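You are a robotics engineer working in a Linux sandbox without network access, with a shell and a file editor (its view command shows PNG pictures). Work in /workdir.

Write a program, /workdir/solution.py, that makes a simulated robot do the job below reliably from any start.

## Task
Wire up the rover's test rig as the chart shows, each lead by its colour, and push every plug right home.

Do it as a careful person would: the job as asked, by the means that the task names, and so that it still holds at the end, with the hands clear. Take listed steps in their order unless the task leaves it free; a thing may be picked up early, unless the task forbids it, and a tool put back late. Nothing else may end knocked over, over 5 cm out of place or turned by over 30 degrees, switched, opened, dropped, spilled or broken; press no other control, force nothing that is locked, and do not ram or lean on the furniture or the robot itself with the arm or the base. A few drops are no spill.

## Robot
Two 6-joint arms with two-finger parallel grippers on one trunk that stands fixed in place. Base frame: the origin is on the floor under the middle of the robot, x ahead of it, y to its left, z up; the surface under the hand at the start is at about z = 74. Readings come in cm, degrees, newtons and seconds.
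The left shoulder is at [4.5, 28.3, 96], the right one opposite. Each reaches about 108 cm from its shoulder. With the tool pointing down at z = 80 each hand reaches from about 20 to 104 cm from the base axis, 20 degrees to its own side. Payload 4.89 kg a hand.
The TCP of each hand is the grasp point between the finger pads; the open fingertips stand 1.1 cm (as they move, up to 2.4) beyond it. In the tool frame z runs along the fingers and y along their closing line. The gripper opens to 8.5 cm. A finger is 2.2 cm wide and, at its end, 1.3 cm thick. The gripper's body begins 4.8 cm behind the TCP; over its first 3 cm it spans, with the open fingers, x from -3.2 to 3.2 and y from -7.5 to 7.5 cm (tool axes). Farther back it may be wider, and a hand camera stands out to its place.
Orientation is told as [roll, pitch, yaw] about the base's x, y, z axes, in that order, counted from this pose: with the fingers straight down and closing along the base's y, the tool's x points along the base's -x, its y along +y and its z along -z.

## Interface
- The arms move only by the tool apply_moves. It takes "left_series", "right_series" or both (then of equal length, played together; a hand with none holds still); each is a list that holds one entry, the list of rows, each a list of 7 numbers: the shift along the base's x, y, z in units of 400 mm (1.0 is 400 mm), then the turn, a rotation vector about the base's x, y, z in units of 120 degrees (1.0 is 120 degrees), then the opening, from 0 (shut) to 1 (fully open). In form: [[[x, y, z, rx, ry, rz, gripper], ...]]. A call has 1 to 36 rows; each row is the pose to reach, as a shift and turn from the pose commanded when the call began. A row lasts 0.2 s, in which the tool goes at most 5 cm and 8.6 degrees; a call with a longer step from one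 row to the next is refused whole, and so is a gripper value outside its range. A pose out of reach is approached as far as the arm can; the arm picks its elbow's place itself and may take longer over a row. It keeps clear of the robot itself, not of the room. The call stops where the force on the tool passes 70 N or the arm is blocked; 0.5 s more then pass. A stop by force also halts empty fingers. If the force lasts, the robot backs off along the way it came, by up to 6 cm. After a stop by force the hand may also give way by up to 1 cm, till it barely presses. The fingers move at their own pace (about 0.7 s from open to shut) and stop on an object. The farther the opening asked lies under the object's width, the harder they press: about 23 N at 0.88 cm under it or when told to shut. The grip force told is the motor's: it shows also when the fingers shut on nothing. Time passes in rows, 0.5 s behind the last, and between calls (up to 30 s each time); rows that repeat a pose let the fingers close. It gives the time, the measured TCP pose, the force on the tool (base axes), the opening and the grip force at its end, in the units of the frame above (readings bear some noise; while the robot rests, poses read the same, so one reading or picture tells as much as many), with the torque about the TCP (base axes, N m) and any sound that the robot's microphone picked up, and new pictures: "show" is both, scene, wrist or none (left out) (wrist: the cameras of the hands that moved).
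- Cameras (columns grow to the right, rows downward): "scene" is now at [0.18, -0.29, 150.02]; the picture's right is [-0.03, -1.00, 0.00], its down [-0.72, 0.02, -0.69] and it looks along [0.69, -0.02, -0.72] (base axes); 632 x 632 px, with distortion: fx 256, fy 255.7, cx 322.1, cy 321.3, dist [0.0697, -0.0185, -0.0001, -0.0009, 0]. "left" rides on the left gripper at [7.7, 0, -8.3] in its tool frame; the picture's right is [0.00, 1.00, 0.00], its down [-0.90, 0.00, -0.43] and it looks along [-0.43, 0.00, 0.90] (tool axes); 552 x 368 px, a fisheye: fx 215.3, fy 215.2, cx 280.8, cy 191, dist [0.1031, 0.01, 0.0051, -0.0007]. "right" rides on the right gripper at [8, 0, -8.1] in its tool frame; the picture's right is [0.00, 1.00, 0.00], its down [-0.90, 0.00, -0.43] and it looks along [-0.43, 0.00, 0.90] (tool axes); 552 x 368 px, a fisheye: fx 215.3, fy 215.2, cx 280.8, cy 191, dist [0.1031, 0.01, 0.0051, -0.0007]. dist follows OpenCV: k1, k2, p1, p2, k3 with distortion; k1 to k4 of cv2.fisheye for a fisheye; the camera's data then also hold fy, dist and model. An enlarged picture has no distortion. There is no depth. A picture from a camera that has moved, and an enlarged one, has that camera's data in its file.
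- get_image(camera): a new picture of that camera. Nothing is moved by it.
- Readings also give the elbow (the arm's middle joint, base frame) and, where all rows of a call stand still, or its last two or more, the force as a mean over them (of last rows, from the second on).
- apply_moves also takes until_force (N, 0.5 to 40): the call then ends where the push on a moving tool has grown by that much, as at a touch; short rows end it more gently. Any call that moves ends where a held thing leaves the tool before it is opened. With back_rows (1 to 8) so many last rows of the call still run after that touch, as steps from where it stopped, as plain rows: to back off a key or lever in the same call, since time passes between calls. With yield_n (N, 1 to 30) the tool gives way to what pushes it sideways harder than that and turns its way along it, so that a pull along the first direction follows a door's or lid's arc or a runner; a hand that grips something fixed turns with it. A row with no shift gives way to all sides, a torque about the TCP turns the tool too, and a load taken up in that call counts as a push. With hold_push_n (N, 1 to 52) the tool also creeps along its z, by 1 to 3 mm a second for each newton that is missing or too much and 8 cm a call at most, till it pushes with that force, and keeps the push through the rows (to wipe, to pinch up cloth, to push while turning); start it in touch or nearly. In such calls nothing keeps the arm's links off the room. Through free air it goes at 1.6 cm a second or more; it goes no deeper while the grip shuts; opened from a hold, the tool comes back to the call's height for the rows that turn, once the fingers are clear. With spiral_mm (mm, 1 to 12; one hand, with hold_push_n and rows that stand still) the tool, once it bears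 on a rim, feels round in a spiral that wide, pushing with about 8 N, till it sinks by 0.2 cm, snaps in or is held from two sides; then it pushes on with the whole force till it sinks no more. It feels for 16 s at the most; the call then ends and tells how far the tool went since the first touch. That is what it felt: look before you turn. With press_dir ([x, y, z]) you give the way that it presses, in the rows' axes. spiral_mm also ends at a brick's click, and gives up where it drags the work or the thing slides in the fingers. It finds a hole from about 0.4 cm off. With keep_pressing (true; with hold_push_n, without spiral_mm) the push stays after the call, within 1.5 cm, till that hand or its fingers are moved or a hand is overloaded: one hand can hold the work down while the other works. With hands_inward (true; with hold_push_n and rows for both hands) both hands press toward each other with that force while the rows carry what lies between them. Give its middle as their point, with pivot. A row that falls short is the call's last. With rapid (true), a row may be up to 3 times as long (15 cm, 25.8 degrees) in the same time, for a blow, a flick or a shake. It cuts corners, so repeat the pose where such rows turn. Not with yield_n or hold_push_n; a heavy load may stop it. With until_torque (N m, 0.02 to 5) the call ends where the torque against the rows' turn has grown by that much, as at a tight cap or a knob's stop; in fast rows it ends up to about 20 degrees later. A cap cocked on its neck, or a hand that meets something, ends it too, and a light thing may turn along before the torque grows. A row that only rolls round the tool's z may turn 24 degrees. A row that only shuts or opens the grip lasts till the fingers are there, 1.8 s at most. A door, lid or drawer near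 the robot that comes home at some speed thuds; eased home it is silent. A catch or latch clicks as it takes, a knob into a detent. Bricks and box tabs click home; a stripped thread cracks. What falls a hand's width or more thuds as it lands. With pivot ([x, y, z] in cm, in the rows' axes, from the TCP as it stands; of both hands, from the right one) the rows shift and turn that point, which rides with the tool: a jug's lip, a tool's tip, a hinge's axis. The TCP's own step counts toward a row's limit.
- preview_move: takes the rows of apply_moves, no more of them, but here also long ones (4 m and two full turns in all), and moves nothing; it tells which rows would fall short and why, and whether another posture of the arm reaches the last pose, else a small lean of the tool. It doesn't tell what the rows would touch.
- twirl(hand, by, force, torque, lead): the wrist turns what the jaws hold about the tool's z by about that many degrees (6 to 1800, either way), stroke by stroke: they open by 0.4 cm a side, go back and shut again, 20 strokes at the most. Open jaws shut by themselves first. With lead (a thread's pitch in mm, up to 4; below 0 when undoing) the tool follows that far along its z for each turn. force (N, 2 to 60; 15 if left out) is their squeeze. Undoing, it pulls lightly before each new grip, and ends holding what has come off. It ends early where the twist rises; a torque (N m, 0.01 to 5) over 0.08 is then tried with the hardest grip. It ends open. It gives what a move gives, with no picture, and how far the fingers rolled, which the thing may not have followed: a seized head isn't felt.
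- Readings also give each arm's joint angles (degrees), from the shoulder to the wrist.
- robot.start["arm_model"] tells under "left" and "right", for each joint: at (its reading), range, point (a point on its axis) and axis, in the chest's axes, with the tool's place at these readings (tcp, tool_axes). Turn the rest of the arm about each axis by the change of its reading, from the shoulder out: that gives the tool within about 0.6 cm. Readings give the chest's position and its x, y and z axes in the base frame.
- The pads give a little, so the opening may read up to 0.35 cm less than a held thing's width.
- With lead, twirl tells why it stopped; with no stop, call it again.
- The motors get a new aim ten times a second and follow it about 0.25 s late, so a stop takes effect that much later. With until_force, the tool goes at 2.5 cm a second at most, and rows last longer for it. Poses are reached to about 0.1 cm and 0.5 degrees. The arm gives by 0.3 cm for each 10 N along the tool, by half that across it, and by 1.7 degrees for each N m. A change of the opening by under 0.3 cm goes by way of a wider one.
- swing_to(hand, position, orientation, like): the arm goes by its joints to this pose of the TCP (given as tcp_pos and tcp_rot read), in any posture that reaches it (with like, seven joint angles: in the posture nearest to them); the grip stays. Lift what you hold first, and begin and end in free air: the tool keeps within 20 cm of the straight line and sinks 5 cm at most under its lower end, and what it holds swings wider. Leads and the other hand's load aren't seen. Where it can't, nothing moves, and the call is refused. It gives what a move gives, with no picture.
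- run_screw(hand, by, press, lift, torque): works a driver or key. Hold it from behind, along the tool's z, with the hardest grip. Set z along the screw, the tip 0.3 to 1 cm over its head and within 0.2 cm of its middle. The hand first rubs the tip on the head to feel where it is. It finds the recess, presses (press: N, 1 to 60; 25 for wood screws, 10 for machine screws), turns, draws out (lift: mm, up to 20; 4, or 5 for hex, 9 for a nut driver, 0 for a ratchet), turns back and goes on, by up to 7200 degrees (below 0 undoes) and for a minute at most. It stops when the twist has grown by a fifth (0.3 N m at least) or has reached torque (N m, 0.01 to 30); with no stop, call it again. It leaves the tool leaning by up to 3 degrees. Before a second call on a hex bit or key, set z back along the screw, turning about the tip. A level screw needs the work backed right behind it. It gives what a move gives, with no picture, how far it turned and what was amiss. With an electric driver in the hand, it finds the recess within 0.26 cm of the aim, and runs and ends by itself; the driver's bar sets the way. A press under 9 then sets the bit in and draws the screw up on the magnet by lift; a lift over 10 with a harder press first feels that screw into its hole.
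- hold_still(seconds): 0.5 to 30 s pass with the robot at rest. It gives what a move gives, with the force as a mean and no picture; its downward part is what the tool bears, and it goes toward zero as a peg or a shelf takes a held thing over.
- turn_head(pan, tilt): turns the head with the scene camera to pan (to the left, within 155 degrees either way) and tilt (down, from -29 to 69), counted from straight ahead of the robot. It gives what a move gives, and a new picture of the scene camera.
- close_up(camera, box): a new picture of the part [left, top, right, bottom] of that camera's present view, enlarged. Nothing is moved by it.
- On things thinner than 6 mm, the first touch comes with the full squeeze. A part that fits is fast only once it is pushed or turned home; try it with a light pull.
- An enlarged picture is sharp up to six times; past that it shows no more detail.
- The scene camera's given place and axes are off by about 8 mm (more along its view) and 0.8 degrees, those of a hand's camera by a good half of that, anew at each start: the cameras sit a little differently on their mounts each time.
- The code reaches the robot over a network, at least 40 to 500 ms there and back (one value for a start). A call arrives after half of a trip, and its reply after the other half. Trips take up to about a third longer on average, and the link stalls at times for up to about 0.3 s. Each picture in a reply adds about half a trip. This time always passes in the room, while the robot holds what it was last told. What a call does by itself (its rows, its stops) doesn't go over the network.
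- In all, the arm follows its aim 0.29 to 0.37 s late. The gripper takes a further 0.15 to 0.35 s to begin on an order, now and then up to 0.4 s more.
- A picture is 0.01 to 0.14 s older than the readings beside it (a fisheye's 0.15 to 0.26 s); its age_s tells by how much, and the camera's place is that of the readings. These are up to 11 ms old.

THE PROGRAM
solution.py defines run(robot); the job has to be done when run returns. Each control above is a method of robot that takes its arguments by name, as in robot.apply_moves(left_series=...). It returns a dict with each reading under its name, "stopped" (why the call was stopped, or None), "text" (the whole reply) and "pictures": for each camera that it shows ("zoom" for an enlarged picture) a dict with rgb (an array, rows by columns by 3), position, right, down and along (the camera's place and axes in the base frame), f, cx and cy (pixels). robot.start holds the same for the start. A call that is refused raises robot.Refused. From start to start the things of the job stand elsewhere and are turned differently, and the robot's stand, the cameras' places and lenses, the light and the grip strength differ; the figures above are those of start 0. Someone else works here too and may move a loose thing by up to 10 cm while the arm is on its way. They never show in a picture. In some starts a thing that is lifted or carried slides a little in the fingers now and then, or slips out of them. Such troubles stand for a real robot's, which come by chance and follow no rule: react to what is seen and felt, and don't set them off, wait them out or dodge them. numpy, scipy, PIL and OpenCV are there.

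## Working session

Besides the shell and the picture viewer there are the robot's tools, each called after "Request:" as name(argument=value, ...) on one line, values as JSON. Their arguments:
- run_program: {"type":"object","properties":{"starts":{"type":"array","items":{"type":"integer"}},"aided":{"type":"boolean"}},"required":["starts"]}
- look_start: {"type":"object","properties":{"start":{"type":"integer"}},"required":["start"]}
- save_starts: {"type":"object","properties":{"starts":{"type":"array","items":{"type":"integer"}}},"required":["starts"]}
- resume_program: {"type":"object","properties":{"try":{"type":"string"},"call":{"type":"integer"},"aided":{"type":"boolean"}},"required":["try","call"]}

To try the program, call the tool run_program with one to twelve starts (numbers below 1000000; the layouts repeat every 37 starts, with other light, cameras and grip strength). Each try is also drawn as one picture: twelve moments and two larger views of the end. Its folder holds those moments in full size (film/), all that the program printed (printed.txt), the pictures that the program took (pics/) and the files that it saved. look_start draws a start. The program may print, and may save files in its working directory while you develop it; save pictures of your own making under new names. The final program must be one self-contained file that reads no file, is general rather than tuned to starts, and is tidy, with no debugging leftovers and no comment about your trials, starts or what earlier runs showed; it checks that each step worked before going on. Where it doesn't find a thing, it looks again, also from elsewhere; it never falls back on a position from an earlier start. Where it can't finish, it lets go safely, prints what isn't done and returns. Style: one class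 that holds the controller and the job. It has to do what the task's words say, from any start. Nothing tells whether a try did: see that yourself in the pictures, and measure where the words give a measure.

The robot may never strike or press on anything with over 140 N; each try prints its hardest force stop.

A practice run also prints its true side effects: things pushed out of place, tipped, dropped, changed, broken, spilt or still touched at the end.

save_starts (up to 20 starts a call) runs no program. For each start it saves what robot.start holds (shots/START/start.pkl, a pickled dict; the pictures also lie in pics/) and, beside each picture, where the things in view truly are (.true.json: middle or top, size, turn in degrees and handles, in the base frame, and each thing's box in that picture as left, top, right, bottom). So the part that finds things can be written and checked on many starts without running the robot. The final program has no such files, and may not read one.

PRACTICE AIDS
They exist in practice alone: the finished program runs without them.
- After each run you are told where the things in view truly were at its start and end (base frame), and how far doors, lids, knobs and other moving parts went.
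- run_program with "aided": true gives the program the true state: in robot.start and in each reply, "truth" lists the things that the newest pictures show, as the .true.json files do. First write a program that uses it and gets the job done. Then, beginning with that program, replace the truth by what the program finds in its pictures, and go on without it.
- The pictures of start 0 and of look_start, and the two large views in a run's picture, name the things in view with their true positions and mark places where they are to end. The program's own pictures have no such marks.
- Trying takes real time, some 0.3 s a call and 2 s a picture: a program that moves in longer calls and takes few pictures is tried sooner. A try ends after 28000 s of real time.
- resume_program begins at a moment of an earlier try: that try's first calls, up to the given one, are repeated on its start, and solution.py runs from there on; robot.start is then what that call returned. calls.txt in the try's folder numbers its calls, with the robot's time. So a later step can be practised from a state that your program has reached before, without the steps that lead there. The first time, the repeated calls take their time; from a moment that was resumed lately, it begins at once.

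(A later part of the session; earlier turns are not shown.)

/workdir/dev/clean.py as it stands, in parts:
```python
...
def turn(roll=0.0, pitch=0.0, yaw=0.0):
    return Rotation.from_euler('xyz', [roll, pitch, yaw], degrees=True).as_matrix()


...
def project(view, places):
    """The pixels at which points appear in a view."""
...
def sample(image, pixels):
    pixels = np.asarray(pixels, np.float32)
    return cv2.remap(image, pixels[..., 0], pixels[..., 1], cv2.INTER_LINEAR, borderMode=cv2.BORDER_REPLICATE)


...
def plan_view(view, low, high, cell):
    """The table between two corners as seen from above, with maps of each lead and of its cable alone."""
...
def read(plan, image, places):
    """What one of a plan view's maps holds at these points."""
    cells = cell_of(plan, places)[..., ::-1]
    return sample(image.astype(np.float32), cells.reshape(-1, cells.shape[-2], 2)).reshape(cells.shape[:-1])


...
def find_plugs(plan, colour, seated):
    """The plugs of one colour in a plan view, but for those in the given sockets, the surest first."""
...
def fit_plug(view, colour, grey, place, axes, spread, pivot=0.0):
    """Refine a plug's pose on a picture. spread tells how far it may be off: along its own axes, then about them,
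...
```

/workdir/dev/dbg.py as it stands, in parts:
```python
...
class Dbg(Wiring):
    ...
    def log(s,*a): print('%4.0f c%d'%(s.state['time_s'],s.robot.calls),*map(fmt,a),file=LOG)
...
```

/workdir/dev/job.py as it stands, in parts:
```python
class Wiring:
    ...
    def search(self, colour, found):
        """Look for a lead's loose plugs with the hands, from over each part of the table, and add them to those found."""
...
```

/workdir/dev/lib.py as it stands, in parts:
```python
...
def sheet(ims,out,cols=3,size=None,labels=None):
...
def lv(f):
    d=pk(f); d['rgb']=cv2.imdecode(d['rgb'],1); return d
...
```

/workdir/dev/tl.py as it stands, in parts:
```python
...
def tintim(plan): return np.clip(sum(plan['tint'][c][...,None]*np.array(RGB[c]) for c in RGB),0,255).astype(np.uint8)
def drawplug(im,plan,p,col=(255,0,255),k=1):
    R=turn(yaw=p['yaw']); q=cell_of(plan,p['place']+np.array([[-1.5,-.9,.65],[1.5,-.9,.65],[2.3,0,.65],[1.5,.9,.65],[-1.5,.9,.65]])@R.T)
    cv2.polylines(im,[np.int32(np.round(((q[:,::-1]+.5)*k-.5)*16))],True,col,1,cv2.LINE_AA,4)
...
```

```bash
cd /workdir; grep -n -i -B14 -A14 "70 N\|passes\|force on the tool\|overload" runs/019_start1/log.txt | cut -c1-260 | head -120; grep -c . runs/019_start1/log.txt
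```

```text
5-  60 c33    pic 2 hover
6-  60 c33      fit_plug fit0.89 [-0.01 -0.05  0.   -0.   -0.   -0.1 ]
7-  60 c33   hover left 0 w[-5.46  9.86] y-3 s0.81 err[ 0.03  0.1  -0.  ] tyaw-3 tilt90 {}  grip [-0.12 -0.    0.  ] -3.10 2.11
8-  71 c39   pinch left [-5.58  9.87  0.65] R[ 0.   0.  -3.1] 0.14 -> True 1.81 [-5.48  9.84  2.49]
9-  71 c40    pic 3 grasp
10-  71 c40      fit_plug fit0.86 [ 0.03  0.04 -0.   -0.   -0.    0.  ]
11-  71 c40      fit_plug fit0.89 [ 0.02  0.04  0.01 -0.    1.94 -0.  ]
12-  71 c40   refit ([-0.05  0.04  1.84] R[0. 0. 0.]) err[ 0.06 -0.   -0.1 ] tyaw-2 tilt90
13-  84 c46    pic 4 insert
14-  84 c46      fit_plug fit0.79 [-0.06  0.06  0.    0.   -0.   -0.  ]
15-  84 c46      fit_plug fit0.83 [ 0.12  0.06 -0.29 -0.   -4.74 -0.  ]
16-  84 c46   refit ([0.01 0.1  1.84] R[-0.  0. -0.]) err[0.06 0.06 0.03] tyaw1 tilt92
17-  84 c46      find_socket [ 0.    0.04 -0.  ]
18-  92 c51      mv l {until_force:16} ([-1.39 22.46  4.61] R[ 0.4  0.5 -0.2]) F [-14.59   1.95   1.6 ] gap 1.81 None heard: snap
19:  94 c52      mv l {until_force:5.41} ([-1.39 22.45  4.62] R[ 0.5  0.6 -0.2]) F [-1.5  0.1 -0.2] gap 1.81 stopped in row 4 (left hand): the force on the tool changed by as much as was asked; the commanded pose now li
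20-  94 c52   press_home left -> True 1.81 [-1.39 22.45  4.62]
21- 102 c54   fetch -> True
22- 104 c56    pic 5 survey
23- 104 c56 survey 1 (w[-5.62  4.38] y-24 s0.78 b[-8.75 27.38] y-3 s0.85 b[-9.38 21.75] y-6 s0.78 y[-11.25 -14.  ] y-6 s0.81 y[-12.   -19.62] y-9 s0.82 g[-8.   -2.62] y-9 s0.82 g[-8.88 -8.25] y-9 s0.83 r[-11.88 -24.  ] y-15 s0.84 r[-13.12 -29.5 ] y-15 s0.84) [
24- 104 c56 PLAN (GPS) w[-5.62  4.38] y-24 s0.78 {risk:0.00 room:2.48}
25- 109 c58    pic 6 hover
26- 109 c58      fit_plug fit0.87 [ 0.06 -0.02 -0.    0.    0.    0.33]
27- 109 c58   hover left 0 w[-5.66  4.31] y-21 s0.84 err[ 0.06  0.06 -0.  ] tyaw-20 tilt90 {}  grip [-0.12 -0.    0.  ] -20.67 2.72
28: 119 c63      mv l {until_force:4} ([-5.65  4.25  2.45] R[  0.3  -0.1 -20.7]) F [ 0.8 -0.5  0.7] gap 2.57 stopped in row 8 (left hand): the force on the tool changed by as much as was asked; the commanded pose now li
29- 120 c64   pinch left [-5.77  4.35  0.65] R[  0.    0.  -20.7] 0.14 -> True 1.77 [-5.65  4.24  2.49]
30- 120 c65    pic 7 grasp
31- 120 c65      fit_plug fit0.82 [0.  0.1 0.  0.  0.  0. ]
32- 120 c65      fit_plug fit0.86 [ 0.13  0.09 -0.18  0.   -2.92  0.  ]
33- 120 c65   refit ([0.04 0.1  1.84] R[0. 0. 0.]) err[ 0.07  0.1  -0.1 ] tyaw-21 tilt90
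34- 129 c70    pic 8 insert
35- 129 c70      fit_plug fit0.78 [ 0.07  0.    0.    0.   -0.   -0.  ]
36- 129 c70      fit_plug fit0.80 [ 0.12  0.01 -0.09  0.   -0.28  0.  ]
37- 129 c70   refit ([-0.03  0.1   1.84] R[-0.  0.  0.]) err[ 0.08  0.1  -0.09] tyaw-0 tilt90
38- 129 c70      find_socket [0.   0.02 0.01]
39: 134 c73      mv l {until_force:16} ([-2.22  7.54  4.63] R[-0.1 -0.2  0.3]) F [ 0.4  1.  -3.5] gap 1.77 stopped in row 7 (left hand): the force on the tool changed by as much as was asked; the commanded pose now li
40- 139 c78    pic 9 insert
41- 139 c78      fit_plug fit0.76 [-0.06 -0.02 -0.   -0.    0.   -0.  ]
42- 139 c78      fit_plug fit0.80 [ 0.04 -0.01 -0.15  0.   -0.24 -0.  ]
43- 139 c78   refit ([0.03 0.09 1.84] R[-0.  0.  0.]) err[ 0.02  0.05 -0.04] tyaw-0 tilt90
44- 139 c78      find_socket [ 0.    0.03 -0.03]
45- 149 c83      mv l {hold_push_n:17 spiral_mm:5} ([-1.35  7.55  4.72] R[0.  2.9 0.1]) F [-0.1 -0.5  0.1] gap 1.77 stopped in row 3 (left hand): it sank and bears again, or is held from two sides; the commanded pose is now th heard: snap
46: 151 c84      mv l {until_force:19.90} ([-1.31  7.54  4.72] R[-0.   2.9  0. ]) F [ 0.1 -1.3 -0.5] gap 1.77 stopped in row 8 (left hand): the force on the tool changed by as much as was asked; the commanded pose now li
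47- 151 c84   press_home left -> True 1.77 [-1.31  7.54  4.72]
48- 159 c86   fetch -> True
49- 162 c88    pic 10 survey
50- 162 c88 survey 2 (b[-8.75 27.38] y-3 s0.85 b[-9.38 21.75] y-6 s0.78 y[-11.25 -14.  ] y-6 s0.82 y[-12.   -19.62] y-9 s0.82 g[-8.   -2.62] y-9 s0.81 g[-8.88 -8.25] y-9 s0.82 r[-11.88 -24.  ] y-15 s0.85 r[-13.12 -29.5 ] y-15 s0.84) [0.2 0.2 0.2 0.2 0.2 0.2 0.
51- 162 c88 PLAN (DRIVER unit) g[-8.88 -8.25] y-9 s0.82 {risk:0.01 room:2.19}
52- 167 c90    pic 11 hover
53- 167 c90      fit_plug fit0.64 [ 0.06 -0.03 -0.   -0.   -0.   -0.58]
54- 167 c90   hover right 0 g[-8.96 -8.25] y-10 s0.90 err[ 0.09  0.05 -0.  ] tyaw-10 tilt90 {}  grip [-0.12 -0.    0.  ] -9.58 2.19
55- 178 c96   pinch right [-9.07 -8.23  0.65] R[ 0.   0.  -9.6] 0.14 -> True 1.81 [-9.03 -8.33  2.6 ]
56- 178 c97    pic 12 grasp
57- 178 c97      fit_plug fit0.83 [-0.02  0.   -0.   -0.   -0.   -0.  ]
58- 178 c97      fit_plug fit0.83 [-0.02 -0.    0.01 -0.    1.29  0.  ]
59- 178 c97   refit ([-0.04  0.    1.95] R[0. 0. 0.]) err[ 0.16 -0.04 -0.1 ] tyaw-9 tilt89
60- 192 c103    pic 13 insert
61- 192 c103      fit_plug fit0.75 [ 0.03 -0.   -0.   -0.   -0.   -0.  ]
62- 192 c103      fit_plug fit0.85 [ 0.19  0.02 -0.22  0.   -0.35 -0.  ]
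63- 192 c103   refit ([-0.23  0.02  2.17] R[ 0.  -0.4 -0. ]) err[ 0.34  0.01 -0.28] tyaw-0 tilt90
64- 192 c103      find_socket [ 0.   -0.   -0.04]
65- 202 c108      mv r {until_force:16} ([ -1.48 -22.59   4.85] R[0.1 1.3 0.4]) F [-9.9  -0.27 -4.6 ] gap 1.81 None heard: snap
66: 204 c109      mv r {until_force:10.10} ([ -1.47 -22.59   4.85] R[0.2 1.2 0.3]) F [ 0.01  3.   -3.3 ] gap 1.81 stopped in row 7 (right hand): the force on the tool changed by as much as was asked; the commanded pose now l
67- 206 c111   press_home right -> True 1.81 [ -1.48 -22.59   4.84]
68- 215 c113   fetch -> True
69- 217 c115    pic 14 survey
70- 217 c115 survey 3 (b[-8.75 27.25] y-6 s0.85 b[-9.38 21.75] y-6 s0.77 y[-11.25 -14.  ] y-6 s0.81 y[-12.   -19.62] y-9 s0.81 g[-7.5  -2.88] y30 s0.82 r[-11.88 -24.  ] y-15 s0.85 r[-13.12 -29.5 ] y-15 s0.84) [0.1 0.2 0.2 0.2 0.1 0.3 0.4]
71- 217 c115 PLAN (DRIVE) g[-7.5  -2.88] y30 s0.82 {risk:0.00 room:4.02}
72- 222 c117    pic 15 hover
73- 222 c117      fit_plug fit0.68 [-0.01 -0.02  0.    0.    0.   -0.77]
74- 222 c117   hover right 0 g[-7.58 -2.86] y29 s0.90 err[ 0.04  0.04 -0.  ] tyaw29 tilt90 {}  grip [-0.12 -0.    0.  ] 29.23 4.14
75- 233 c123   pinch right [-7.68 -2.92  0.65] R[ 0.   0.  29.2] 0.14 -> True 1.81 [-7.69 -2.91  2.51]
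76- 233 c124    pic 16 grasp
77- 233 c124      fit_plug fit0.82 [ 0.03  0.06 -0.   -0.   -0.    0.  ]
78- 233 c124      fit_plug fit0.83 [-0.02  0.06  0.06 -0.    1.85 -0.  ]
79- 233 c124   refit ([-0.14  0.06  1.86] R[0. 0. 0.]) err[ 0.12  0.12 -0.1 ] tyaw29 tilt90
80- 240 c127    pic 17 insert
81- 240 c127      fit_plug fit0.73 [-0.04 -0.02 -0.   -0.   -0.   -0.  ]
82- 240 c127      fit_plug fit0.83 [ 0.11 -0.02 -0.18  0.    0.68  0.  ]
83- 240 c127   refit ([-0.25  0.04  2.04] R[-0.   0.7  0. ]) err[ 0.25 -0.   -0.26] tyaw-0 tilt90
84- 240 c127      find_socket [0.   0.01 0.  ]
85- 248 c132      mv r {until_force:16} ([-1.9  -3.84  4.69] R[-0.2  0.   0.1]) F [-12.21  -1.96  -1.  ] gap 1.81 None
86: 250 c133      mv r {until_force:7.79} ([-1.51 -3.86  4.69] R[-0.1  0.2  0. ]) F [-1.5  0.9 -1. ] gap 1.81 stopped in row 6 (right hand): the force on the tool changed by as much as was asked; the commanded pose now l heard: snap
87: 253 c134      mv r {until_force:24.50} ([-1.5  -3.85  4.69] R[-0.3  0.5 -0.1]) F [-5.3  -0.38  1.7 ] gap 1.81 stopped in row 9 (right hand): the force on the tool changed by as much as was asked; the commanded pose now l
88- 254 c135   press_home right -> True 1.81 [-1.51 -3.85  4.69]
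89- 262 c137   fetch -> True
90- 265 c139    pic 18 survey
91- 265 c139 survey 4 (b[-8.75 27.38] y-3 s0.85 b[-9.38 21.75] y-6 s0.77 y[-11.25 -14.  ] y-6 s0.81 y[-12.   -19.62] y-9 s0.70 r[-11.88 -24.  ] y-15 s0.85 r[-13.12 -29.5 ] y-15 s0.84) [0.2 0.2 0.2 0.2 0.3 0.4]
92- 265 c139 PLAN (RADIO) y[-11.25 -14.  ] y-6 s0.81 {risk:0.33 room:2.10}
93- 271 c141    pic 19 hover
94- 271 c141      fit_plug fit0.82 [-0.02  0.04  0.    0.   -0.    1.34]
95- 271 c141   hover left 0 y[-11.4  -13.98] y-8 s0.91 err[ 0.07  0.02 -0.  ] tyaw-7 tilt90 {}  grip [-0.12  0.    0.  ] -7.66 2.14
96- 282 c147   pinch left [-11.52 -13.96   0.65] R[ 0.   0.  -7.7] 0.14 -> True 1.76 [-11.4  -14.02   2.57]
97- 282 c148    pic 20 grasp
98- 282 c148      fit_plug fit0.82 [ 0.    0.05  0.    0.    0.   -0.  ]
99- 282 c148      fit_plug fit0.82 [ 0.03  0.04 -0.05 -0.    0.48  0.  ]
100- 282 c148   refit ([-0.    0.05  1.92] R[0. 0. 0.]) err[ 0.07  0.02 -0.1 ] tyaw-7 tilt90
101- 296 c154    pic 21 insert
102- 296 c154      fit_plug fit0.81 [-0.01  0.04 -0.    0.    0.   -0.  ]
103- 296 c154      fit_plug fit0.83 [ 0.01  0.04 -0.02  0.    1.71  0.  ]
104- 296 c154   refit ([0.01 0.09 1.92] R[0. 0. 0.]) err[-0.02  0.05 -0.07] tyaw-0 tilt90
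105- 296 c154      find_socket [ 0.    0.03 -0.05]
106- 305 c159      mv l {until_force:16} ([-1.46 -0.08  4.75] R[0.1 0.6 0.1]) F [-11.29   2.14   2.  ] gap 1.76 None heard: snap
107: 306 c160      mv l {until_force:8.71} ([-1.46 -0.08  4.74] R[ 0.2  0.5 -0.1]) F [-0.4 -0.8 -0.8] gap 1.76 stopped in row 5 (left hand): the force on the tool changed by as much as was asked; the commanded pose now li
108- 306 c160   press_home left -> True 1.76 [-1.46 -0.08  4.74]
109- 314 c162   fetch -> True
110- 318 c164    pic 22 survey
111- 318 c164 survey 5 (b[-8.75 27.38] y-3 s0.85 b[-9.38 21.75] y-6 s0.77 y[-11.62 -19.75] y-21 s0.82 r[-11.88 -24.  ] y-15 s0.85 r[-13.12 -29.5 ] y-15 s0.84) [0.2 0.2 0.3 0.3 0.4]
112- 318 c164 PLAN (RADIO unit) y[-11.62 -19.75] y-21 s0.82 {risk:0.00 room:0.53}
113- 322 c166    pic 23 hover
114- 322 c166      fit_plug fit0.80 [ 0.02  0.04 -0.    0.   -0.    1.68]
115- 322 c166   hover right 0 y[-11.73 -19.8 ] y-22 s0.89 err[ 0.15 -0.04 -0.  ] tyaw-21 tilt90 {red:[0.  0.1] green:[0.13 2.32]}  grip [-0.12  0.    0.  ] -22.32 0.45
116- 322 c166 BRUSH right 0 RADIO unit <pic>
117- 322 c166    way [-0.25 -1.    0.  ]
118: 334 c173      mv r {until_force:4} ([-12.11 -20.1    3.76] R[  0.1   0.1 -22.4]) F [-0.6  0.9  0.9] gap 0.68 stopped in row 4 (right hand): the force on the tool passed its limit at 70 N (the readings are from after the
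119- 335 c175    pic 24 brush
120- 335 c175      fit_plug fit0.78 [  1.37  -0.53   0.     0.    -0.   -19.44]
121- 339 c178   brush -> True
122- 342 c180   pinch right [-11.2  -20.06   0.65] R[  0.    0.  -41.8] 0.48 -> True 1.80 [-11.22 -20.05   2.95]
123- 342 c181    pic 25 grasp
124- 342 c181      fit_plug fit0.86 [ 0.09  0.06 -0.   -0.    0.   -0.  ]
351
```

```bash
cd /workdir; grep -h " mv " runs/019_start*/log.txt | sed 's/.*gap [0-9.]* //' | sed 's/[0-9.]\+/N/g' | sort | uniq -c | sort -rn | head -20; for d in runs/019_start*; do echo $d $(grep -c PUSH_AGAIN $d/log.txt) $(grep -c "^.*INSPECT" $d/log.txt); done
```

```text
    121 stopped in row N (right hand): the force on the tool changed by as much as was asked; the commanded pose now l
    116 stopped in row N (left hand): the force on the tool changed by as much as was asked; the commanded pose now li
    104 None heard: snap
     23 stopped in row N (left hand): the force on the tool changed by as much as was asked; the commanded pose now l
     20 stopped in row N (right hand): the force on the tool changed by as much as was asked; the commanded pose now 
      8 None
      6 stopped in row N (right hand): the force on the tool changed by as much as was asked; the commanded pose now l heard: snap
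      4 stopped in row N (right hand): the force on the tool changed by as much as was asked; the commanded pose now  heard: snap
      2 stopped in row N (right hand): it sank and bears again, or is held from two sides; the commanded pose is now t heard: snap
      2 stopped in row N (left hand): the force on the tool changed by as much as was asked; the commanded pose now l heard: snap
      2 stopped in row N (left hand): it sank and bears again, or is held from two sides; the commanded pose is now th heard: snap
      2 stopped in row N (left hand): it sank and bears again, or is held from two sides; the commanded pose is now th
      1 stopped in row N (right hand): the force on the tool passed its limit at N N (the readings are from after the
      1 stopped in row N (left hand): the force on the tool changed by as much as was asked; the commanded pose now li heard: snap
      1 None heard: pop
runs/019_start0 10 20
runs/019_start1 10 20
runs/019_start10 10 20
runs/019_start11 10 20
runs/019_start15 10 20
runs/019_start19 10 20
runs/019_start2 10 20
runs/019_start5 10 20
runs/019_start78 10 20
runs/019_start81 10 20
runs/019_start82 10 20
runs/019_start90 10 20
```

```bash
cd /workdir; sed -n 112,145p runs/019_start1/log.txt | cut -c1-330; sed -n 168,176p runs/019_start1/calls.txt | cut -c1-900; cat dev/hov.py; cat dev/tl.py | head -40
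```

```text
 318 c164 PLAN (RADIO unit) y[-11.62 -19.75] y-21 s0.82 {risk:0.00 room:0.53}
 322 c166    pic 23 hover
 322 c166      fit_plug fit0.80 [ 0.02  0.04 -0.    0.   -0.    1.68]
 322 c166   hover right 0 y[-11.73 -19.8 ] y-22 s0.89 err[ 0.15 -0.04 -0.  ] tyaw-21 tilt90 {red:[0.  0.1] green:[0.13 2.32]}  grip [-0.12  0.    0.  ] -22.32 0.45
 322 c166 BRUSH right 0 RADIO unit <pic>
 322 c166    way [-0.25 -1.    0.  ]
 334 c173      mv r {until_force:4} ([-12.11 -20.1    3.76] R[  0.1   0.1 -22.4]) F [-0.6  0.9  0.9] gap 0.68 stopped in row 4 (right hand): the force on the tool passed its limit at 70 N (the readings are from after the
 335 c175    pic 24 brush
 335 c175      fit_plug fit0.78 [  1.37  -0.53   0.     0.    -0.   -19.44]
 339 c178   brush -> True
 342 c180   pinch right [-11.2  -20.06   0.65] R[  0.    0.  -41.8] 0.48 -> True 1.80 [-11.22 -20.05   2.95]
 342 c181    pic 25 grasp
 342 c181      fit_plug fit0.86 [ 0.09  0.06 -0.   -0.    0.   -0.  ]
 342 c181      fit_plug fit0.89 [ 0.01  0.05  0.09 -0.    3.49  0.  ]
 342 c181   refit ([-1.01  0.06  2.3 ] R[0. 0. 0.]) err[ 0.13 -0.05 -0.1 ] tyaw-41 tilt90
 355 c187    pic 26 insert
 355 c187      fit_plug fit0.79 [ 0.03  0.03 -0.    0.   -0.    0.  ]
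 355 c187      fit_plug fit0.82 [ 0.09  0.02 -0.08 -0.    0.19  0.  ]
 355 c187   refit ([-1.04  0.09  2.3 ] R[0. 0. 0.]) err[ 0.13  0.12 -0.08] tyaw-0 tilt90
 355 c187      find_socket [0.   0.02 0.01]
 364 c192      mv r {until_force:16} ([ -2.37 -14.51   5.12] R[ 0.1  0.5 -0.2]) F [-10.61  -2.67   2.3 ] gap 1.80 None heard: snap
 366 c193      mv r {until_force:9.39} ([ -2.37 -14.53   5.12] R[ 0.3  0.4 -0.1]) F [-1.9   0.91  0.4 ] gap 1.80 stopped in row 5 (right hand): the force on the tool changed by as much as was asked; the commanded pose now l
 366 c193   press_home right -> True 1.80 [ -2.37 -14.53   5.12]
 374 c195   fetch -> True
 376 c197    pic 27 survey
 376 c197 survey 6 (b[-8.75 27.38] y-3 s0.85 b[-9.38 21.75] y-6 s0.77 r[-11.88 -24.  ] y-15 s0.85 r[-13.12 -29.5 ] y-15 s0.84) [0.2 0.2 0.3 0.4]
 376 c197 PLAN (POWER) r[-11.88 -24.  ] y-15 s0.85 {risk:0.03 room:2.14}
 380 c199    pic 28 hover
 380 c199      fit_plug fit0.65 [ 0.02  0.03  0.   -0.   -0.    0.7 ]
 380 c199   hover right 0 r[-11.98 -24.  ] y-14 s0.92 err[ 0.17 -0.09 -0.  ] tyaw-14 tilt90 {}  grip [-0.12  0.    0.  ] -14.30 2.10
 391 c205   pinch right [-12.1  -23.97   0.65] R[  0.    0.  -14.3] 0.14 -> True 1.80 [-12.09 -23.98   2.57]
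 391 c206    pic 29 grasp
 391 c206      fit_plug fit0.82 [-0.01  0.04  0.   -0.   -0.    0.  ]
 391 c206      fit_plug fit0.83 [-0.04  0.01  0.07 -0.    3.08 -0.  ]
168 326.4 s apply_moves
169 327.5 s apply_moves
170 328.6 s apply_moves
171 329.9 s apply_moves
172 332.2 s apply_moves
173 333.5 s apply_moves
174 335.0 s apply_moves
175 335.1 s close_up
176 337.0 s apply_moves
exec(open('/workdir/dev/tl.py').read())
import glob
ims=[];L=[]
for a in sys.argv[1:]:
    r,ns=a.split(':')
    for n in ns.split(','):
        f=glob.glob('/workdir/runs/%s/%03d_*.pkl'%(r,int(n)))[0]; v=lv(f)
        im=v['rgb']; k=380/max(im.shape[:2]); ims.append(np.clip(cv2.resize(im,None,fx=k,fy=k,interpolation=cv2.INTER_AREA)*1.3,0,255).astype(np.uint8)); L.append(r[4:].replace('start','s')+' '+f.split('/')[-1][:-4])
sheet(ims,'/workdir/dev/o.png',cols=5,labels=L)
import sys; sys.path.insert(0,'/workdir/dev')
from lib import pk,lv,files,sheet
exec(open('/workdir/dev/head.py').read()); exec(open('/workdir/dev/see.py').read())
np.set_printoptions(precision=2,suppress=True,linewidth=200)
def old(f):
    v=lv(f); rig=v['rig']-[0,0,2.9,0]; w=from_rig(v,rig); R=turn(yaw=rig[3])
    w['plugs']=[]
    for t in v['truth'] or []:
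        if t['name'].endswith(' plug'):
            c=t['name'].split()[0]; y=t['yaw']+90
            w['plugs'].append(dict(colour=c,yaw=y-rig[3],place=(np.array(t['centre'])+turn(yaw=y)[:,0]*(0.5-TIP[c]/2)-rig[:3])@R,t=t))
    w['tcp']={h:((p-rig[:3])@R,R.T@A) for h,(p,A) in v['tcp'].items()}
    return w
RGB={'white':(255,255,255),'blue':(60,110,255),'yellow':(255,230,0),'green':(0,220,60),'red':(255,40,40)}
def tintim(plan): return np.clip(sum(plan['tint'][c][...,None]*np.array(RGB[c]) for c in RGB),0,255).astype(np.uint8)
def drawplug(im,plan,p,col=(255,0,255),k=1):
    R=turn(yaw=p['yaw']); q=cell_of(plan,p['place']+np.array([[-1.5,-.9,.65],[1.5,-.9,.65],[2.3,0,.65],[1.5,.9,.65],[-1.5,.9,.65]])@R.T)
    cv2.polylines(im,[np.int32(np.round(((q[:,::-1]+.5)*k-.5)*16))],True,col,1,cv2.LINE_AA,4)
def drawfit(v,p,col=(255,0,255),gain=1.5):
    im=np.clip(v['rgb']*gain,0,255).astype(np.uint8); e=plug_edges(); A=p['axes']
    core=p['place']+e[:,:3]@A.T; n=np.cross(e[:,3:6]@A.T,core-v['position']); n*=(np.sign((n*(e[:,6:9]@A.T)).sum(-1))/np.linalg.norm(n,axis=-1))[:,None]
    for q in project(v,core+n*e[:,9:]): cv2.circle(im,tuple(np.int32(q*16)),24,col,-1,cv2.LINE_AA,4)
    return im
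```

```bash
cd /workdir/dev; python3 - <<'E'
exec(open('/workdir/dev/tl.py').read())
import glob
ims=[];L=[]
for n in (23,24,25):
    f=glob.glob('/workdir/runs/019_start1/%03d_*.pkl'%n)[0]; v=lv(f)
    im=v['rgb']; k=600/max(im.shape[:2]); ims.append(np.clip(cv2.resize(im,None,fx=k,fy=k,interpolation=cv2.INTER_AREA)*1.3,0,255).astype(np.uint8)); L.append(f.split('/')[-1][:-4])
    print(v['tcp']['right'][0],[(p['colour'],p['place'],p['yaw']) for p in v['plugs'] if p['colour'] in('yellow','red','green')])
sheet(ims,'/workdir/dev/o.png',cols=3,labels=L)
E
```

```text
[-11.33 -19.74   9.12] [('yellow', array([-1.53, -0.04,  2.85]), np.float64(-0.17957969304918078)), ('yellow', array([-11.88, -19.76,   0.65]), np.float64(-21.17957969304918)), ('green', array([-1.54, -3.84,  2.85]), np.float64(-0.17957969304918078)), ('green', array([ -1.6 , -22.54,   2.85]), np.float64(-0.17957969304918078)), ('red', array([-12.15, -23.91,   0.65]), np.float64(-14.179579693049181)), ('red', array([-13.47, -29.41,   0.65]), np.float64(-14.179579693049181))]
[-12.13 -20.11   3.75] [('yellow', array([-1.53, -0.04,  2.85]), np.float64(-0.17957969304918078)), ('yellow', array([-10.85, -20.82,   0.65]), np.float64(-41.17957969304918)), ('green', array([-1.54, -3.84,  2.85]), np.float64(-0.17957969304918078)), ('green', array([ -1.6 , -22.54,   2.85]), np.float64(-1.1795796930491809)), ('red', array([-12.15, -23.91,   0.65]), np.float64(-14.179579693049181)), ('red', array([-13.47, -29.41,   0.65]), np.float64(-14.179579693049181))]
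[-11.22 -20.05   2.95] [('yellow', array([-1.53, -0.04,  2.85]), np.float64(-0.17957969304918078)), ('yellow', array([-10.55, -20.62,   0.75]), np.float64(-41.17957969304918)), ('green', array([-1.54, -3.84,  2.85]), np.float64(-0.17957969304918078)), ('green', array([ -1.6 , -22.44,   2.85]), np.float64(-2.1795796930491806)), ('red', array([-12.15, -23.91,   0.65]), np.float64(-14.179579693049181)), ('red', array([-13.47, -29.41,   0.65]), np.float64(-14.179579693049181))]
```

View /workdir/dev/o.png

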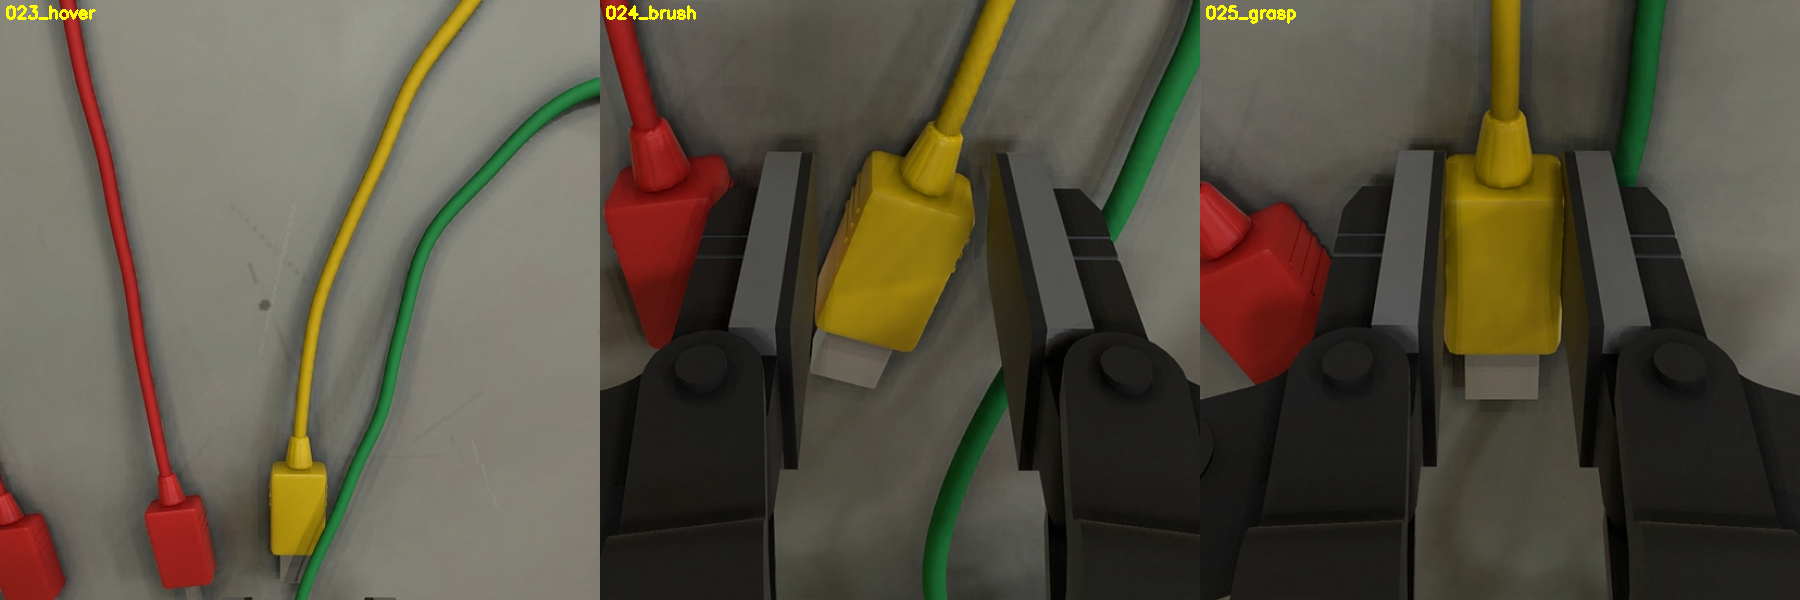

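```bash
cd /workdir; python3 - <<'E'
import glob,re
n=0
for f in sorted(glob.glob('runs/01[6-9]_start*/log.txt')):
    L=open(f).read().split('\n')
    z=[re.search(r'sight scene \w+ \d+ \[([^\]]*)\]',l) for l in L if 'sight scene' in l]
    z=z[-1].group(1).split()[2] if z and z[-1] else None
    out=[]
    for i,l in enumerate(L):
        if 'BRUSH' in l:
            n+=1
            j=i+1; seg=[]
            while j<len(L) and 'brush ->' not in L[j]: seg.append(L[j]); j+=1
            way=[s.split('way')[1] for s in seg if ' way' in s]
            mv=[re.sub(r'stopped in row (\d+).*?: ',r'r\1 ',s.split('mv')[1])[:140] for s in seg if ' mv ' in s]
            fit=[s.split('fit_plug')[1] for s in seg if 'fit_plug' in s]
            out.append('    %s %s %s %s'%(way,fit,mv,L[j][-6:]))
    print(f[5:-8],z); 
    for o in out:
        if 'until' in o: print(o)
print(n)
E
```

```text
016_start14 73.95
016_start16 73.96
016_start17 73.95
016_start18 73.98
017_start12 73.95
017_start13 74.
017_start14 73.97
017_start16 73.97
017_start17 73.94
017_start18 73.98
017_start3 74.01
017_start4 73.95
017_start6 73.95
    [' [ 0.   -1.75  0.  ]'] [' fit0.95 [ 0.05  0.   -0.   -0.    0.   -0.23]'] [' r {until_force:4} ([ -8.37 -21.44   3.73] R[ -0.1   0.2 -33.2]) F [-0.  -0.6 -0.1] gap 0.00 r6 the force on the tool changed by as much as '] > True
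017_start7 73.94
    [' [0.  0.5 0. ]'] [' fit0.73 [ 0.09 -0.29 -0.    0.   -0.    1.52]'] [' l {until_force:4} ([-18.23 -12.51   3.73] R[0.3 0.1 7.2]) F [0.4 0.7 0.4] gap 0.01 r2 the force on the tool changed by as much as was asked'] > True
017_start8 73.92
    [' [ 0.   -1.25  0.  ]'] [' fit0.94 [ 0.05  0.04  0.   -0.   -0.    0.41]'] [' r {until_force:4} ([-11.69 -21.1    3.77] R[ -0.    0.1 -34.5]) F [ 0.1 -0.   0.8] gap 0.00 r8 the force on the tool changed by as much as '] > True
017_start9 73.94
018_start40 73.95
    [' [-0.25  1.    0.  ]'] [' fit0.87 [  0.36  -0.13   0.    -0.    -0.   -12.72]'] [' l {until_force:4} ([-9.21  6.47  3.72] R[ -0.1   0.3 -22.1]) F [-0.3 -1.   0.4] gap 0.00 r8 the force on the tool changed by as much as was'] > True
018_start41 73.95
018_start43 73.95
018_start44 73.94
018_start45 73.95
    [' [0. 2. 0.]'] [' fit0.65 [ 0.09 -0.12 -0.    0.    0.    1.06]'] [' l {until_force:4} ([-6.74 -0.41  3.74] R[ 0.1  0.  30.1]) F [-1.4  0.9 -0.2] gap 0.00 r8 the force on the tool changed by as much as was as'] > True
018_start46 73.93
    [' [-1.5  -0.25  0.  ]'] [' fit0.75 [ 0.08 -0.01  0.    0.   -0.    0.09]'] [' r {until_force:4} ([-7.64 -2.75  4.15] R[0.  0.1 0.4]) F [-1.1 -0.3  2.2] gap 0.00 r8 the force on the tool changed by as much as was asked', ' r {until_force:4} ([-7.14 -2.65  4.07] R[-0.1  0.   0.4]) F [ 0.9 -0.4  3.7] gap 0.00 r4 the force on the tool changed by as much as was as'] > True
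    [' [-1.5  -0.25  0.  ]'] [' fit0.90 [ 0.08 -0.03  0.   -0.   -0.   -0.05]'] [' r {until_force:4} ([-7.55 -2.68  3.76] R[0.  0.  1.4]) F [ 0.2 -0.  -0.4] gap 0.00 r3 the force on the tool changed by as much as was asked'] > True
018_start49 73.95
018_start50 73.96
018_start51 73.96
018_start53 73.96
    [' [-0.25 -0.25  0.  ]'] [' fit0.60 [ 0.09 -0.01 -0.    0.   -0.   -0.13]'] [' r {until_force:4} ([-6.88 -2.72  4.1 ] R[ -0.1   0.1 -15.2]) F [-0.4  0.4  1.3] gap 0.00 r8 the force on the tool changed by as much as was', ' r {until_force:4} ([-6.75 -2.79  4.08] R[  0.    0.1 -15.1]) F [-1.   0.1  1.5] gap 0.00 r2 the force on the tool changed by as much as was'] > True
018_start54 73.93
018_start55 73.9
    [' [ 0.  -0.5  0. ]'] [' fit0.97 [ 0.02 -0.   -0.    0.   -0.   -0.21]'] [' l {until_force:4} ([-7.74  1.87  3.78] R[ 0.  -0.4  2.9]) F [-0.4  0.8  0.8] gap 0.01 r7 the force on the tool changed by as much as was as'] > True
    [' [0.   0.75 0.  ]'] [' fit0.97 [ 0.43  0.45 -0.    0.    0.   -1.45]'] [' l {until_force:4} ([-7.86  8.46  3.8 ] R[-0.1 -0.3 -3.3]) F [-0.2  0.1 -0.2] gap 0.01 r3 the force on the tool changed by as much as was as'] > True
019_start0 74.
019_start1 73.95
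    [' [-0.25 -1.    0.  ]'] [' fit0.78 [  1.37  -0.53   0.     0.    -0.   -19.44]'] [' r {until_force:4} ([-12.11 -20.1    3.76] R[  0.1   0.1 -22.4]) F [-0.6  0.9  0.9] gap 0.68 r4 the force on the tool passed its limit at 70'] > True
019_start10 73.97
019_start11 73.95
019_start15 73.92
019_start19 73.99
019_start2 73.94
019_start5 73.95
019_start78 73.96
019_start81 73.96
019_start82 73.97
019_start90 73.99
144
```

```bash
cd /workdir; grep -c "hover lost" runs/01[789]_start*/log.txt | grep -v ":0"; for r in 018_start53 018_start44 018_start45 018_start41; do echo $r; grep -B3 "hover lost" runs/$r/log.txt | grep "pic\|PLAN" | cut -c1-120; done; grep -B3 "hover lost" runs/01[79]_start*/log.txt | grep "pic\|PLAN" | cut -c1-160
```

```text
runs/018_start41/log.txt:2
runs/018_start44/log.txt:2
runs/018_start45/log.txt:1
runs/018_start53/log.txt:10
018_start53
 372 c190 PLAN (GPS unit) w[-10.5   13.62] y-3 s0.66 {risk:0.67 room:2.14}
 376 c192    pic 27 hover
 490 c253 PLAN (GPS) w[-8.3  5.5] y-27 s0.50 {risk:0.00 room:0.91}
 496 c256    pic 41 hover
 522 c266 PLAN (GPS) w[-8.25  5.25] y-27 s0.48 {risk:0.00 room:0.58}
 526 c268    pic 43 hover
 530 c270 PLAN (GPS) w[-8.25  5.25] y-27 s0.48 {risk:0.00 room:0.58}
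 535 c272    pic 45 hover
 562 c282 PLAN (GPS) w[-8.25  5.25] y-27 s0.49 {risk:0.00 room:0.58}
 567 c284    pic 47 hover
 571 c286 PLAN (GPS) w[-8.25  5.25] y-27 s0.50 {risk:0.00 room:0.58}
 576 c288    pic 49 hover
 601 c298 PLAN (GPS) w[-8.25  5.25] y-33 s0.46 {risk:0.00 room:0.90}
 606 c300    pic 51 hover
 610 c302 PLAN (GPS) w[-8.25  5.25] y-33 s0.47 {risk:0.00 room:0.90}
 615 c304    pic 53 hover
 641 c314 PLAN (GPS) w[-8.25  5.12] y-33 s0.46 {risk:0.00 room:0.84}
 646 c316    pic 55 hover
 650 c318 PLAN (GPS) w[-8.12  5.12] y-33 s0.48 {risk:0.00 room:0.73}
 654 c320    pic 57 hover
018_start44
 685 c343 PLAN (GPS unit) w[-3.75  9.38] y-27 s0.78 {risk:0.00 room:-0.48}
 689 c345    pic 54 hover
 691 c347    pic 55 hover
 722 c364 PLAN (GPS unit) w[-3.5  9.5] y-27 s0.78 {risk:0.00 room:-0.45}
 726 c366    pic 60 hover
 728 c368    pic 61 hover
018_start45
 423 c232 PLAN (GPS unit) w[-3.62 11.5 ] y-15 s0.81 {risk:0.00 room:-0.21}
 427 c234    pic 34 hover
018_start41
 692 c327 PLAN (GPS) w[-2.88  3.62] y69 s0.47 {risk:0.00 room:-1.30}
 696 c329    pic 49 hover
 700 c331 PLAN (GPS) w[-2.88  3.62] y69 s0.47 {risk:0.00 room:-1.30}
 705 c333    pic 51 hover
```

```bash
cd /workdir/dev; cat > t20.py <<'E'
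exec(open('/workdir/dev/tl.py').read())
import glob
ims=[];L=[]
for a in sys.argv[1:]:
  r,ns=a.split(':')
  for n in ns.split(','):
    f=glob.glob('/workdir/runs/%s/%03d_*.pkl'%(r,int(n)))[0]; v=lv(f)
    t=min([p for p in v['plugs'] if p['colour']=='white' and p['place'][2]<2],key=lambda p:np.linalg.norm((p['place']-v['tcp'][v['camera']][0])[:2]))
    plan=plan_view(v,t['place'][:2]-14,t['place'][:2]+14,0.06)
    F=find_plugs(plan,'white',v['seated'])
    print(r,n,t['place'],round(t['yaw']),[(p['place'][:2],p['yaw'],round(p['score'],2)) for p in F])
    rgb=sample(v['rgb'],project(v,plan['grid'])); ti=tintim(plan)
    for p in F: drawplug(ti,plan,p)
    s=slice(233-110,233+110)
    im=np.vstack([np.clip(rgb*1.2,0,255).astype(np.uint8)[s,s][::-1,::-1],ti[s,s][::-1,::-1]])
    ims.append(cv2.resize(im,None,fx=1.4,fy=1.4)); L.append(r[4:]+' '+n)
sheet(ims,'/workdir/dev/o.png',cols=6,labels=L)
E
python3 t20.py 018_start53:27,41,51 018_start44:55 018_start45:34 018_start41:49
```

```text
018_start53 27 [-10.44  13.47   0.64] -4 [(array([-11.  ,   8.05]), np.float64(-3.0), 0.92)]
018_start53 41 [-8.27  5.34  0.64] -29 []
018_start53 51 [-8.27  5.14  0.64] -31 []
018_start44 55 [-4.01  9.36  0.66] -25 []
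018_start45 34 [-3.66 11.38  0.65] -13 []
018_start41 49 [-3.05  3.51  1.05] 51 []
```

View /workdir/dev/o.png

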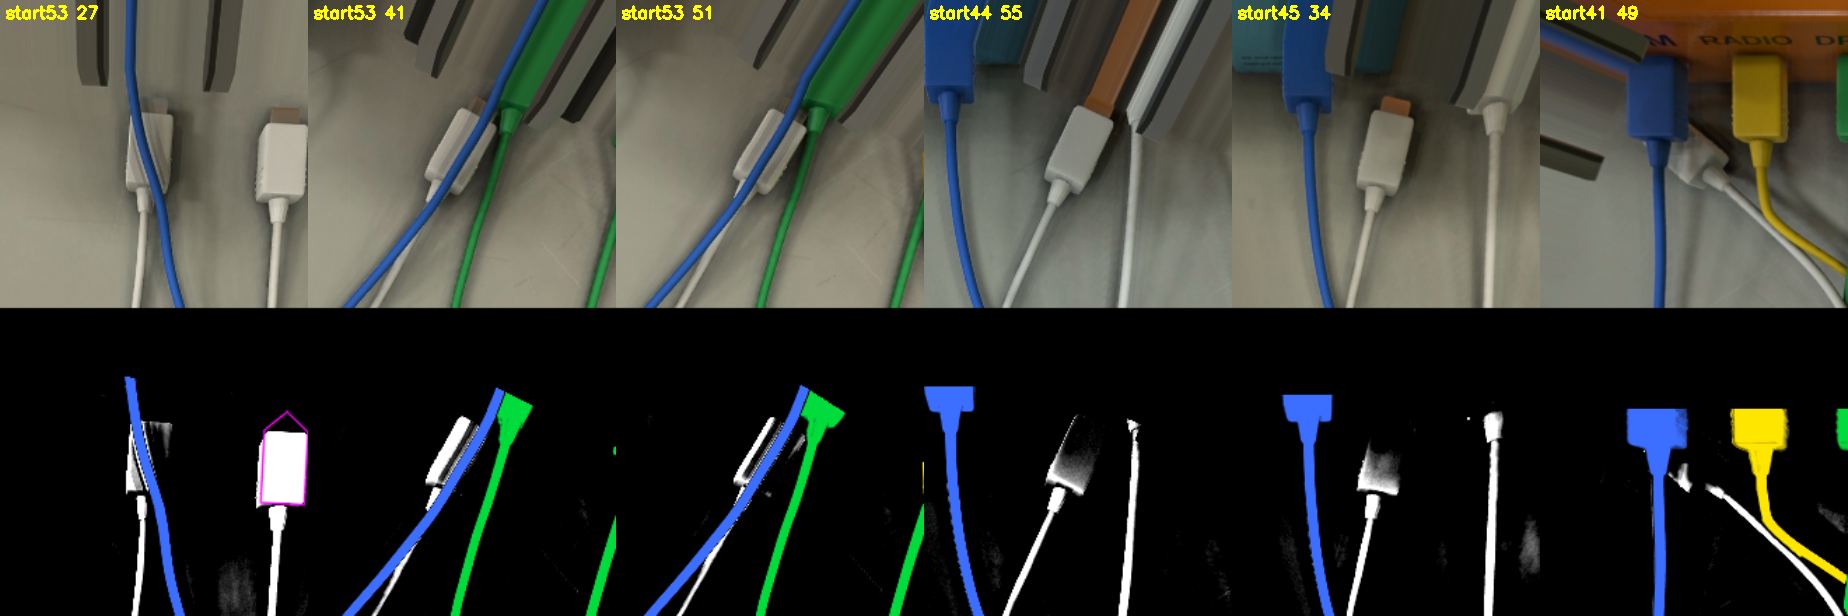

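```bash
cd /workdir/dev; cat > t21.py <<'E'
exec(open('/workdir/dev/tl.py').read())
import glob
rng=np.random.default_rng(1)
for a in sys.argv[1:]:
  r,ns=a.split(':')
  for n in ns.split(','):
    f=glob.glob('/workdir/runs/%s/%03d_*.pkl'%(r,int(n)))[0]; v=lv(f)
    t=min([p for p in v['plugs'] if p['colour']=='white' and p['place'][2]<2],key=lambda p:np.linalg.norm((p['place']-v['tcp'][v['camera']][0])[:2]))
    plan=plan_view(v,t['place'][:2]-14,t['place'][:2]+14,0.06)
    pos=[];neg=[]
    for k in range(4):
        p=t['place']*[1,1,0]+[*rng.normal(0,.25,2),.65]; y=t['yaw']+rng.normal(0,4)
        F=fit_plug(v,'white',plan['grey'],p,turn(yaw=y),[.4,.4,0,0,0,6]); pos.append((round(F['fit'],2),round(np.linalg.norm((F['place']-t['place'])[:2]),2),round(y+F['change'][5]-t['yaw'])))
    while len(neg)<14:
        p=t['place']*[1,1,0]+[rng.uniform(-7,0),rng.uniform(-4,4),.65]; y=t['yaw']+rng.normal(0,15)
        if min(np.linalg.norm(p-q['place']) for q in v['plugs'] if q['colour']=='white')<3: continue
        neg.append(fit_plug(v,'white',plan['grey'],p,turn(yaw=y),[.4,.4,0,0,0,6])['fit'])
    print(r,n,[tuple(map(float,q)) for q in pos],np.sort(neg)[-4:])
E
python3 t21.py 018_start53:27,41,51,57 018_start44:55,61 018_start45:34 018_start41:49
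```

```text
018_start53 27 [(0.75, 0.15, 0.0), (0.75, 0.15, 0.0), (0.75, 0.14, 0.0), (0.75, 0.14, 0.0)] [0.23 0.25 0.26 0.29]
018_start53 41 [(0.77, 0.04, 0.0), (0.77, 0.04, 0.0), (0.77, 0.04, 0.0), (0.77, 0.04, 0.0)] [0.17 0.18 0.22 0.25]
018_start53 51 [(0.77, 0.01, 0.0), (0.77, 0.01, 0.0), (0.77, 0.01, 0.0), (0.77, 0.01, 0.0)] [0.16 0.17 0.26 0.32]
018_start53 57 [(0.75, 0.08, 0.0), (0.75, 0.07, 0.0), (0.75, 0.07, 0.0), (0.75, 0.07, 0.0)] [0.22 0.22 0.24 0.31]
018_start44 55 [(0.94, 0.09, 0.0), (0.94, 0.09, 0.0), (0.94, 0.09, 0.0), (0.94, 0.09, 0.0)] [0.21 0.24 0.26 0.3 ]
018_start44 61 [(0.95, 0.07, 0.0), (0.95, 0.07, 0.0), (0.95, 0.07, 0.0), (0.95, 0.07, 0.0)] [0.22 0.22 0.29 0.31]
018_start45 34 [(0.85, 0.07, 0.0), (0.85, 0.06, 0.0), (0.85, 0.07, 0.0), (0.85, 0.07, 0.0)] [0.25 0.25 0.26 0.36]
018_start41 49 [(0.35, 0.3, 1.0), (0.34, 0.29, -2.0), (0.35, 0.25, 6.0), (0.34, 0.34, -1.0)] [0.23 0.23 0.24 0.3 ]
```

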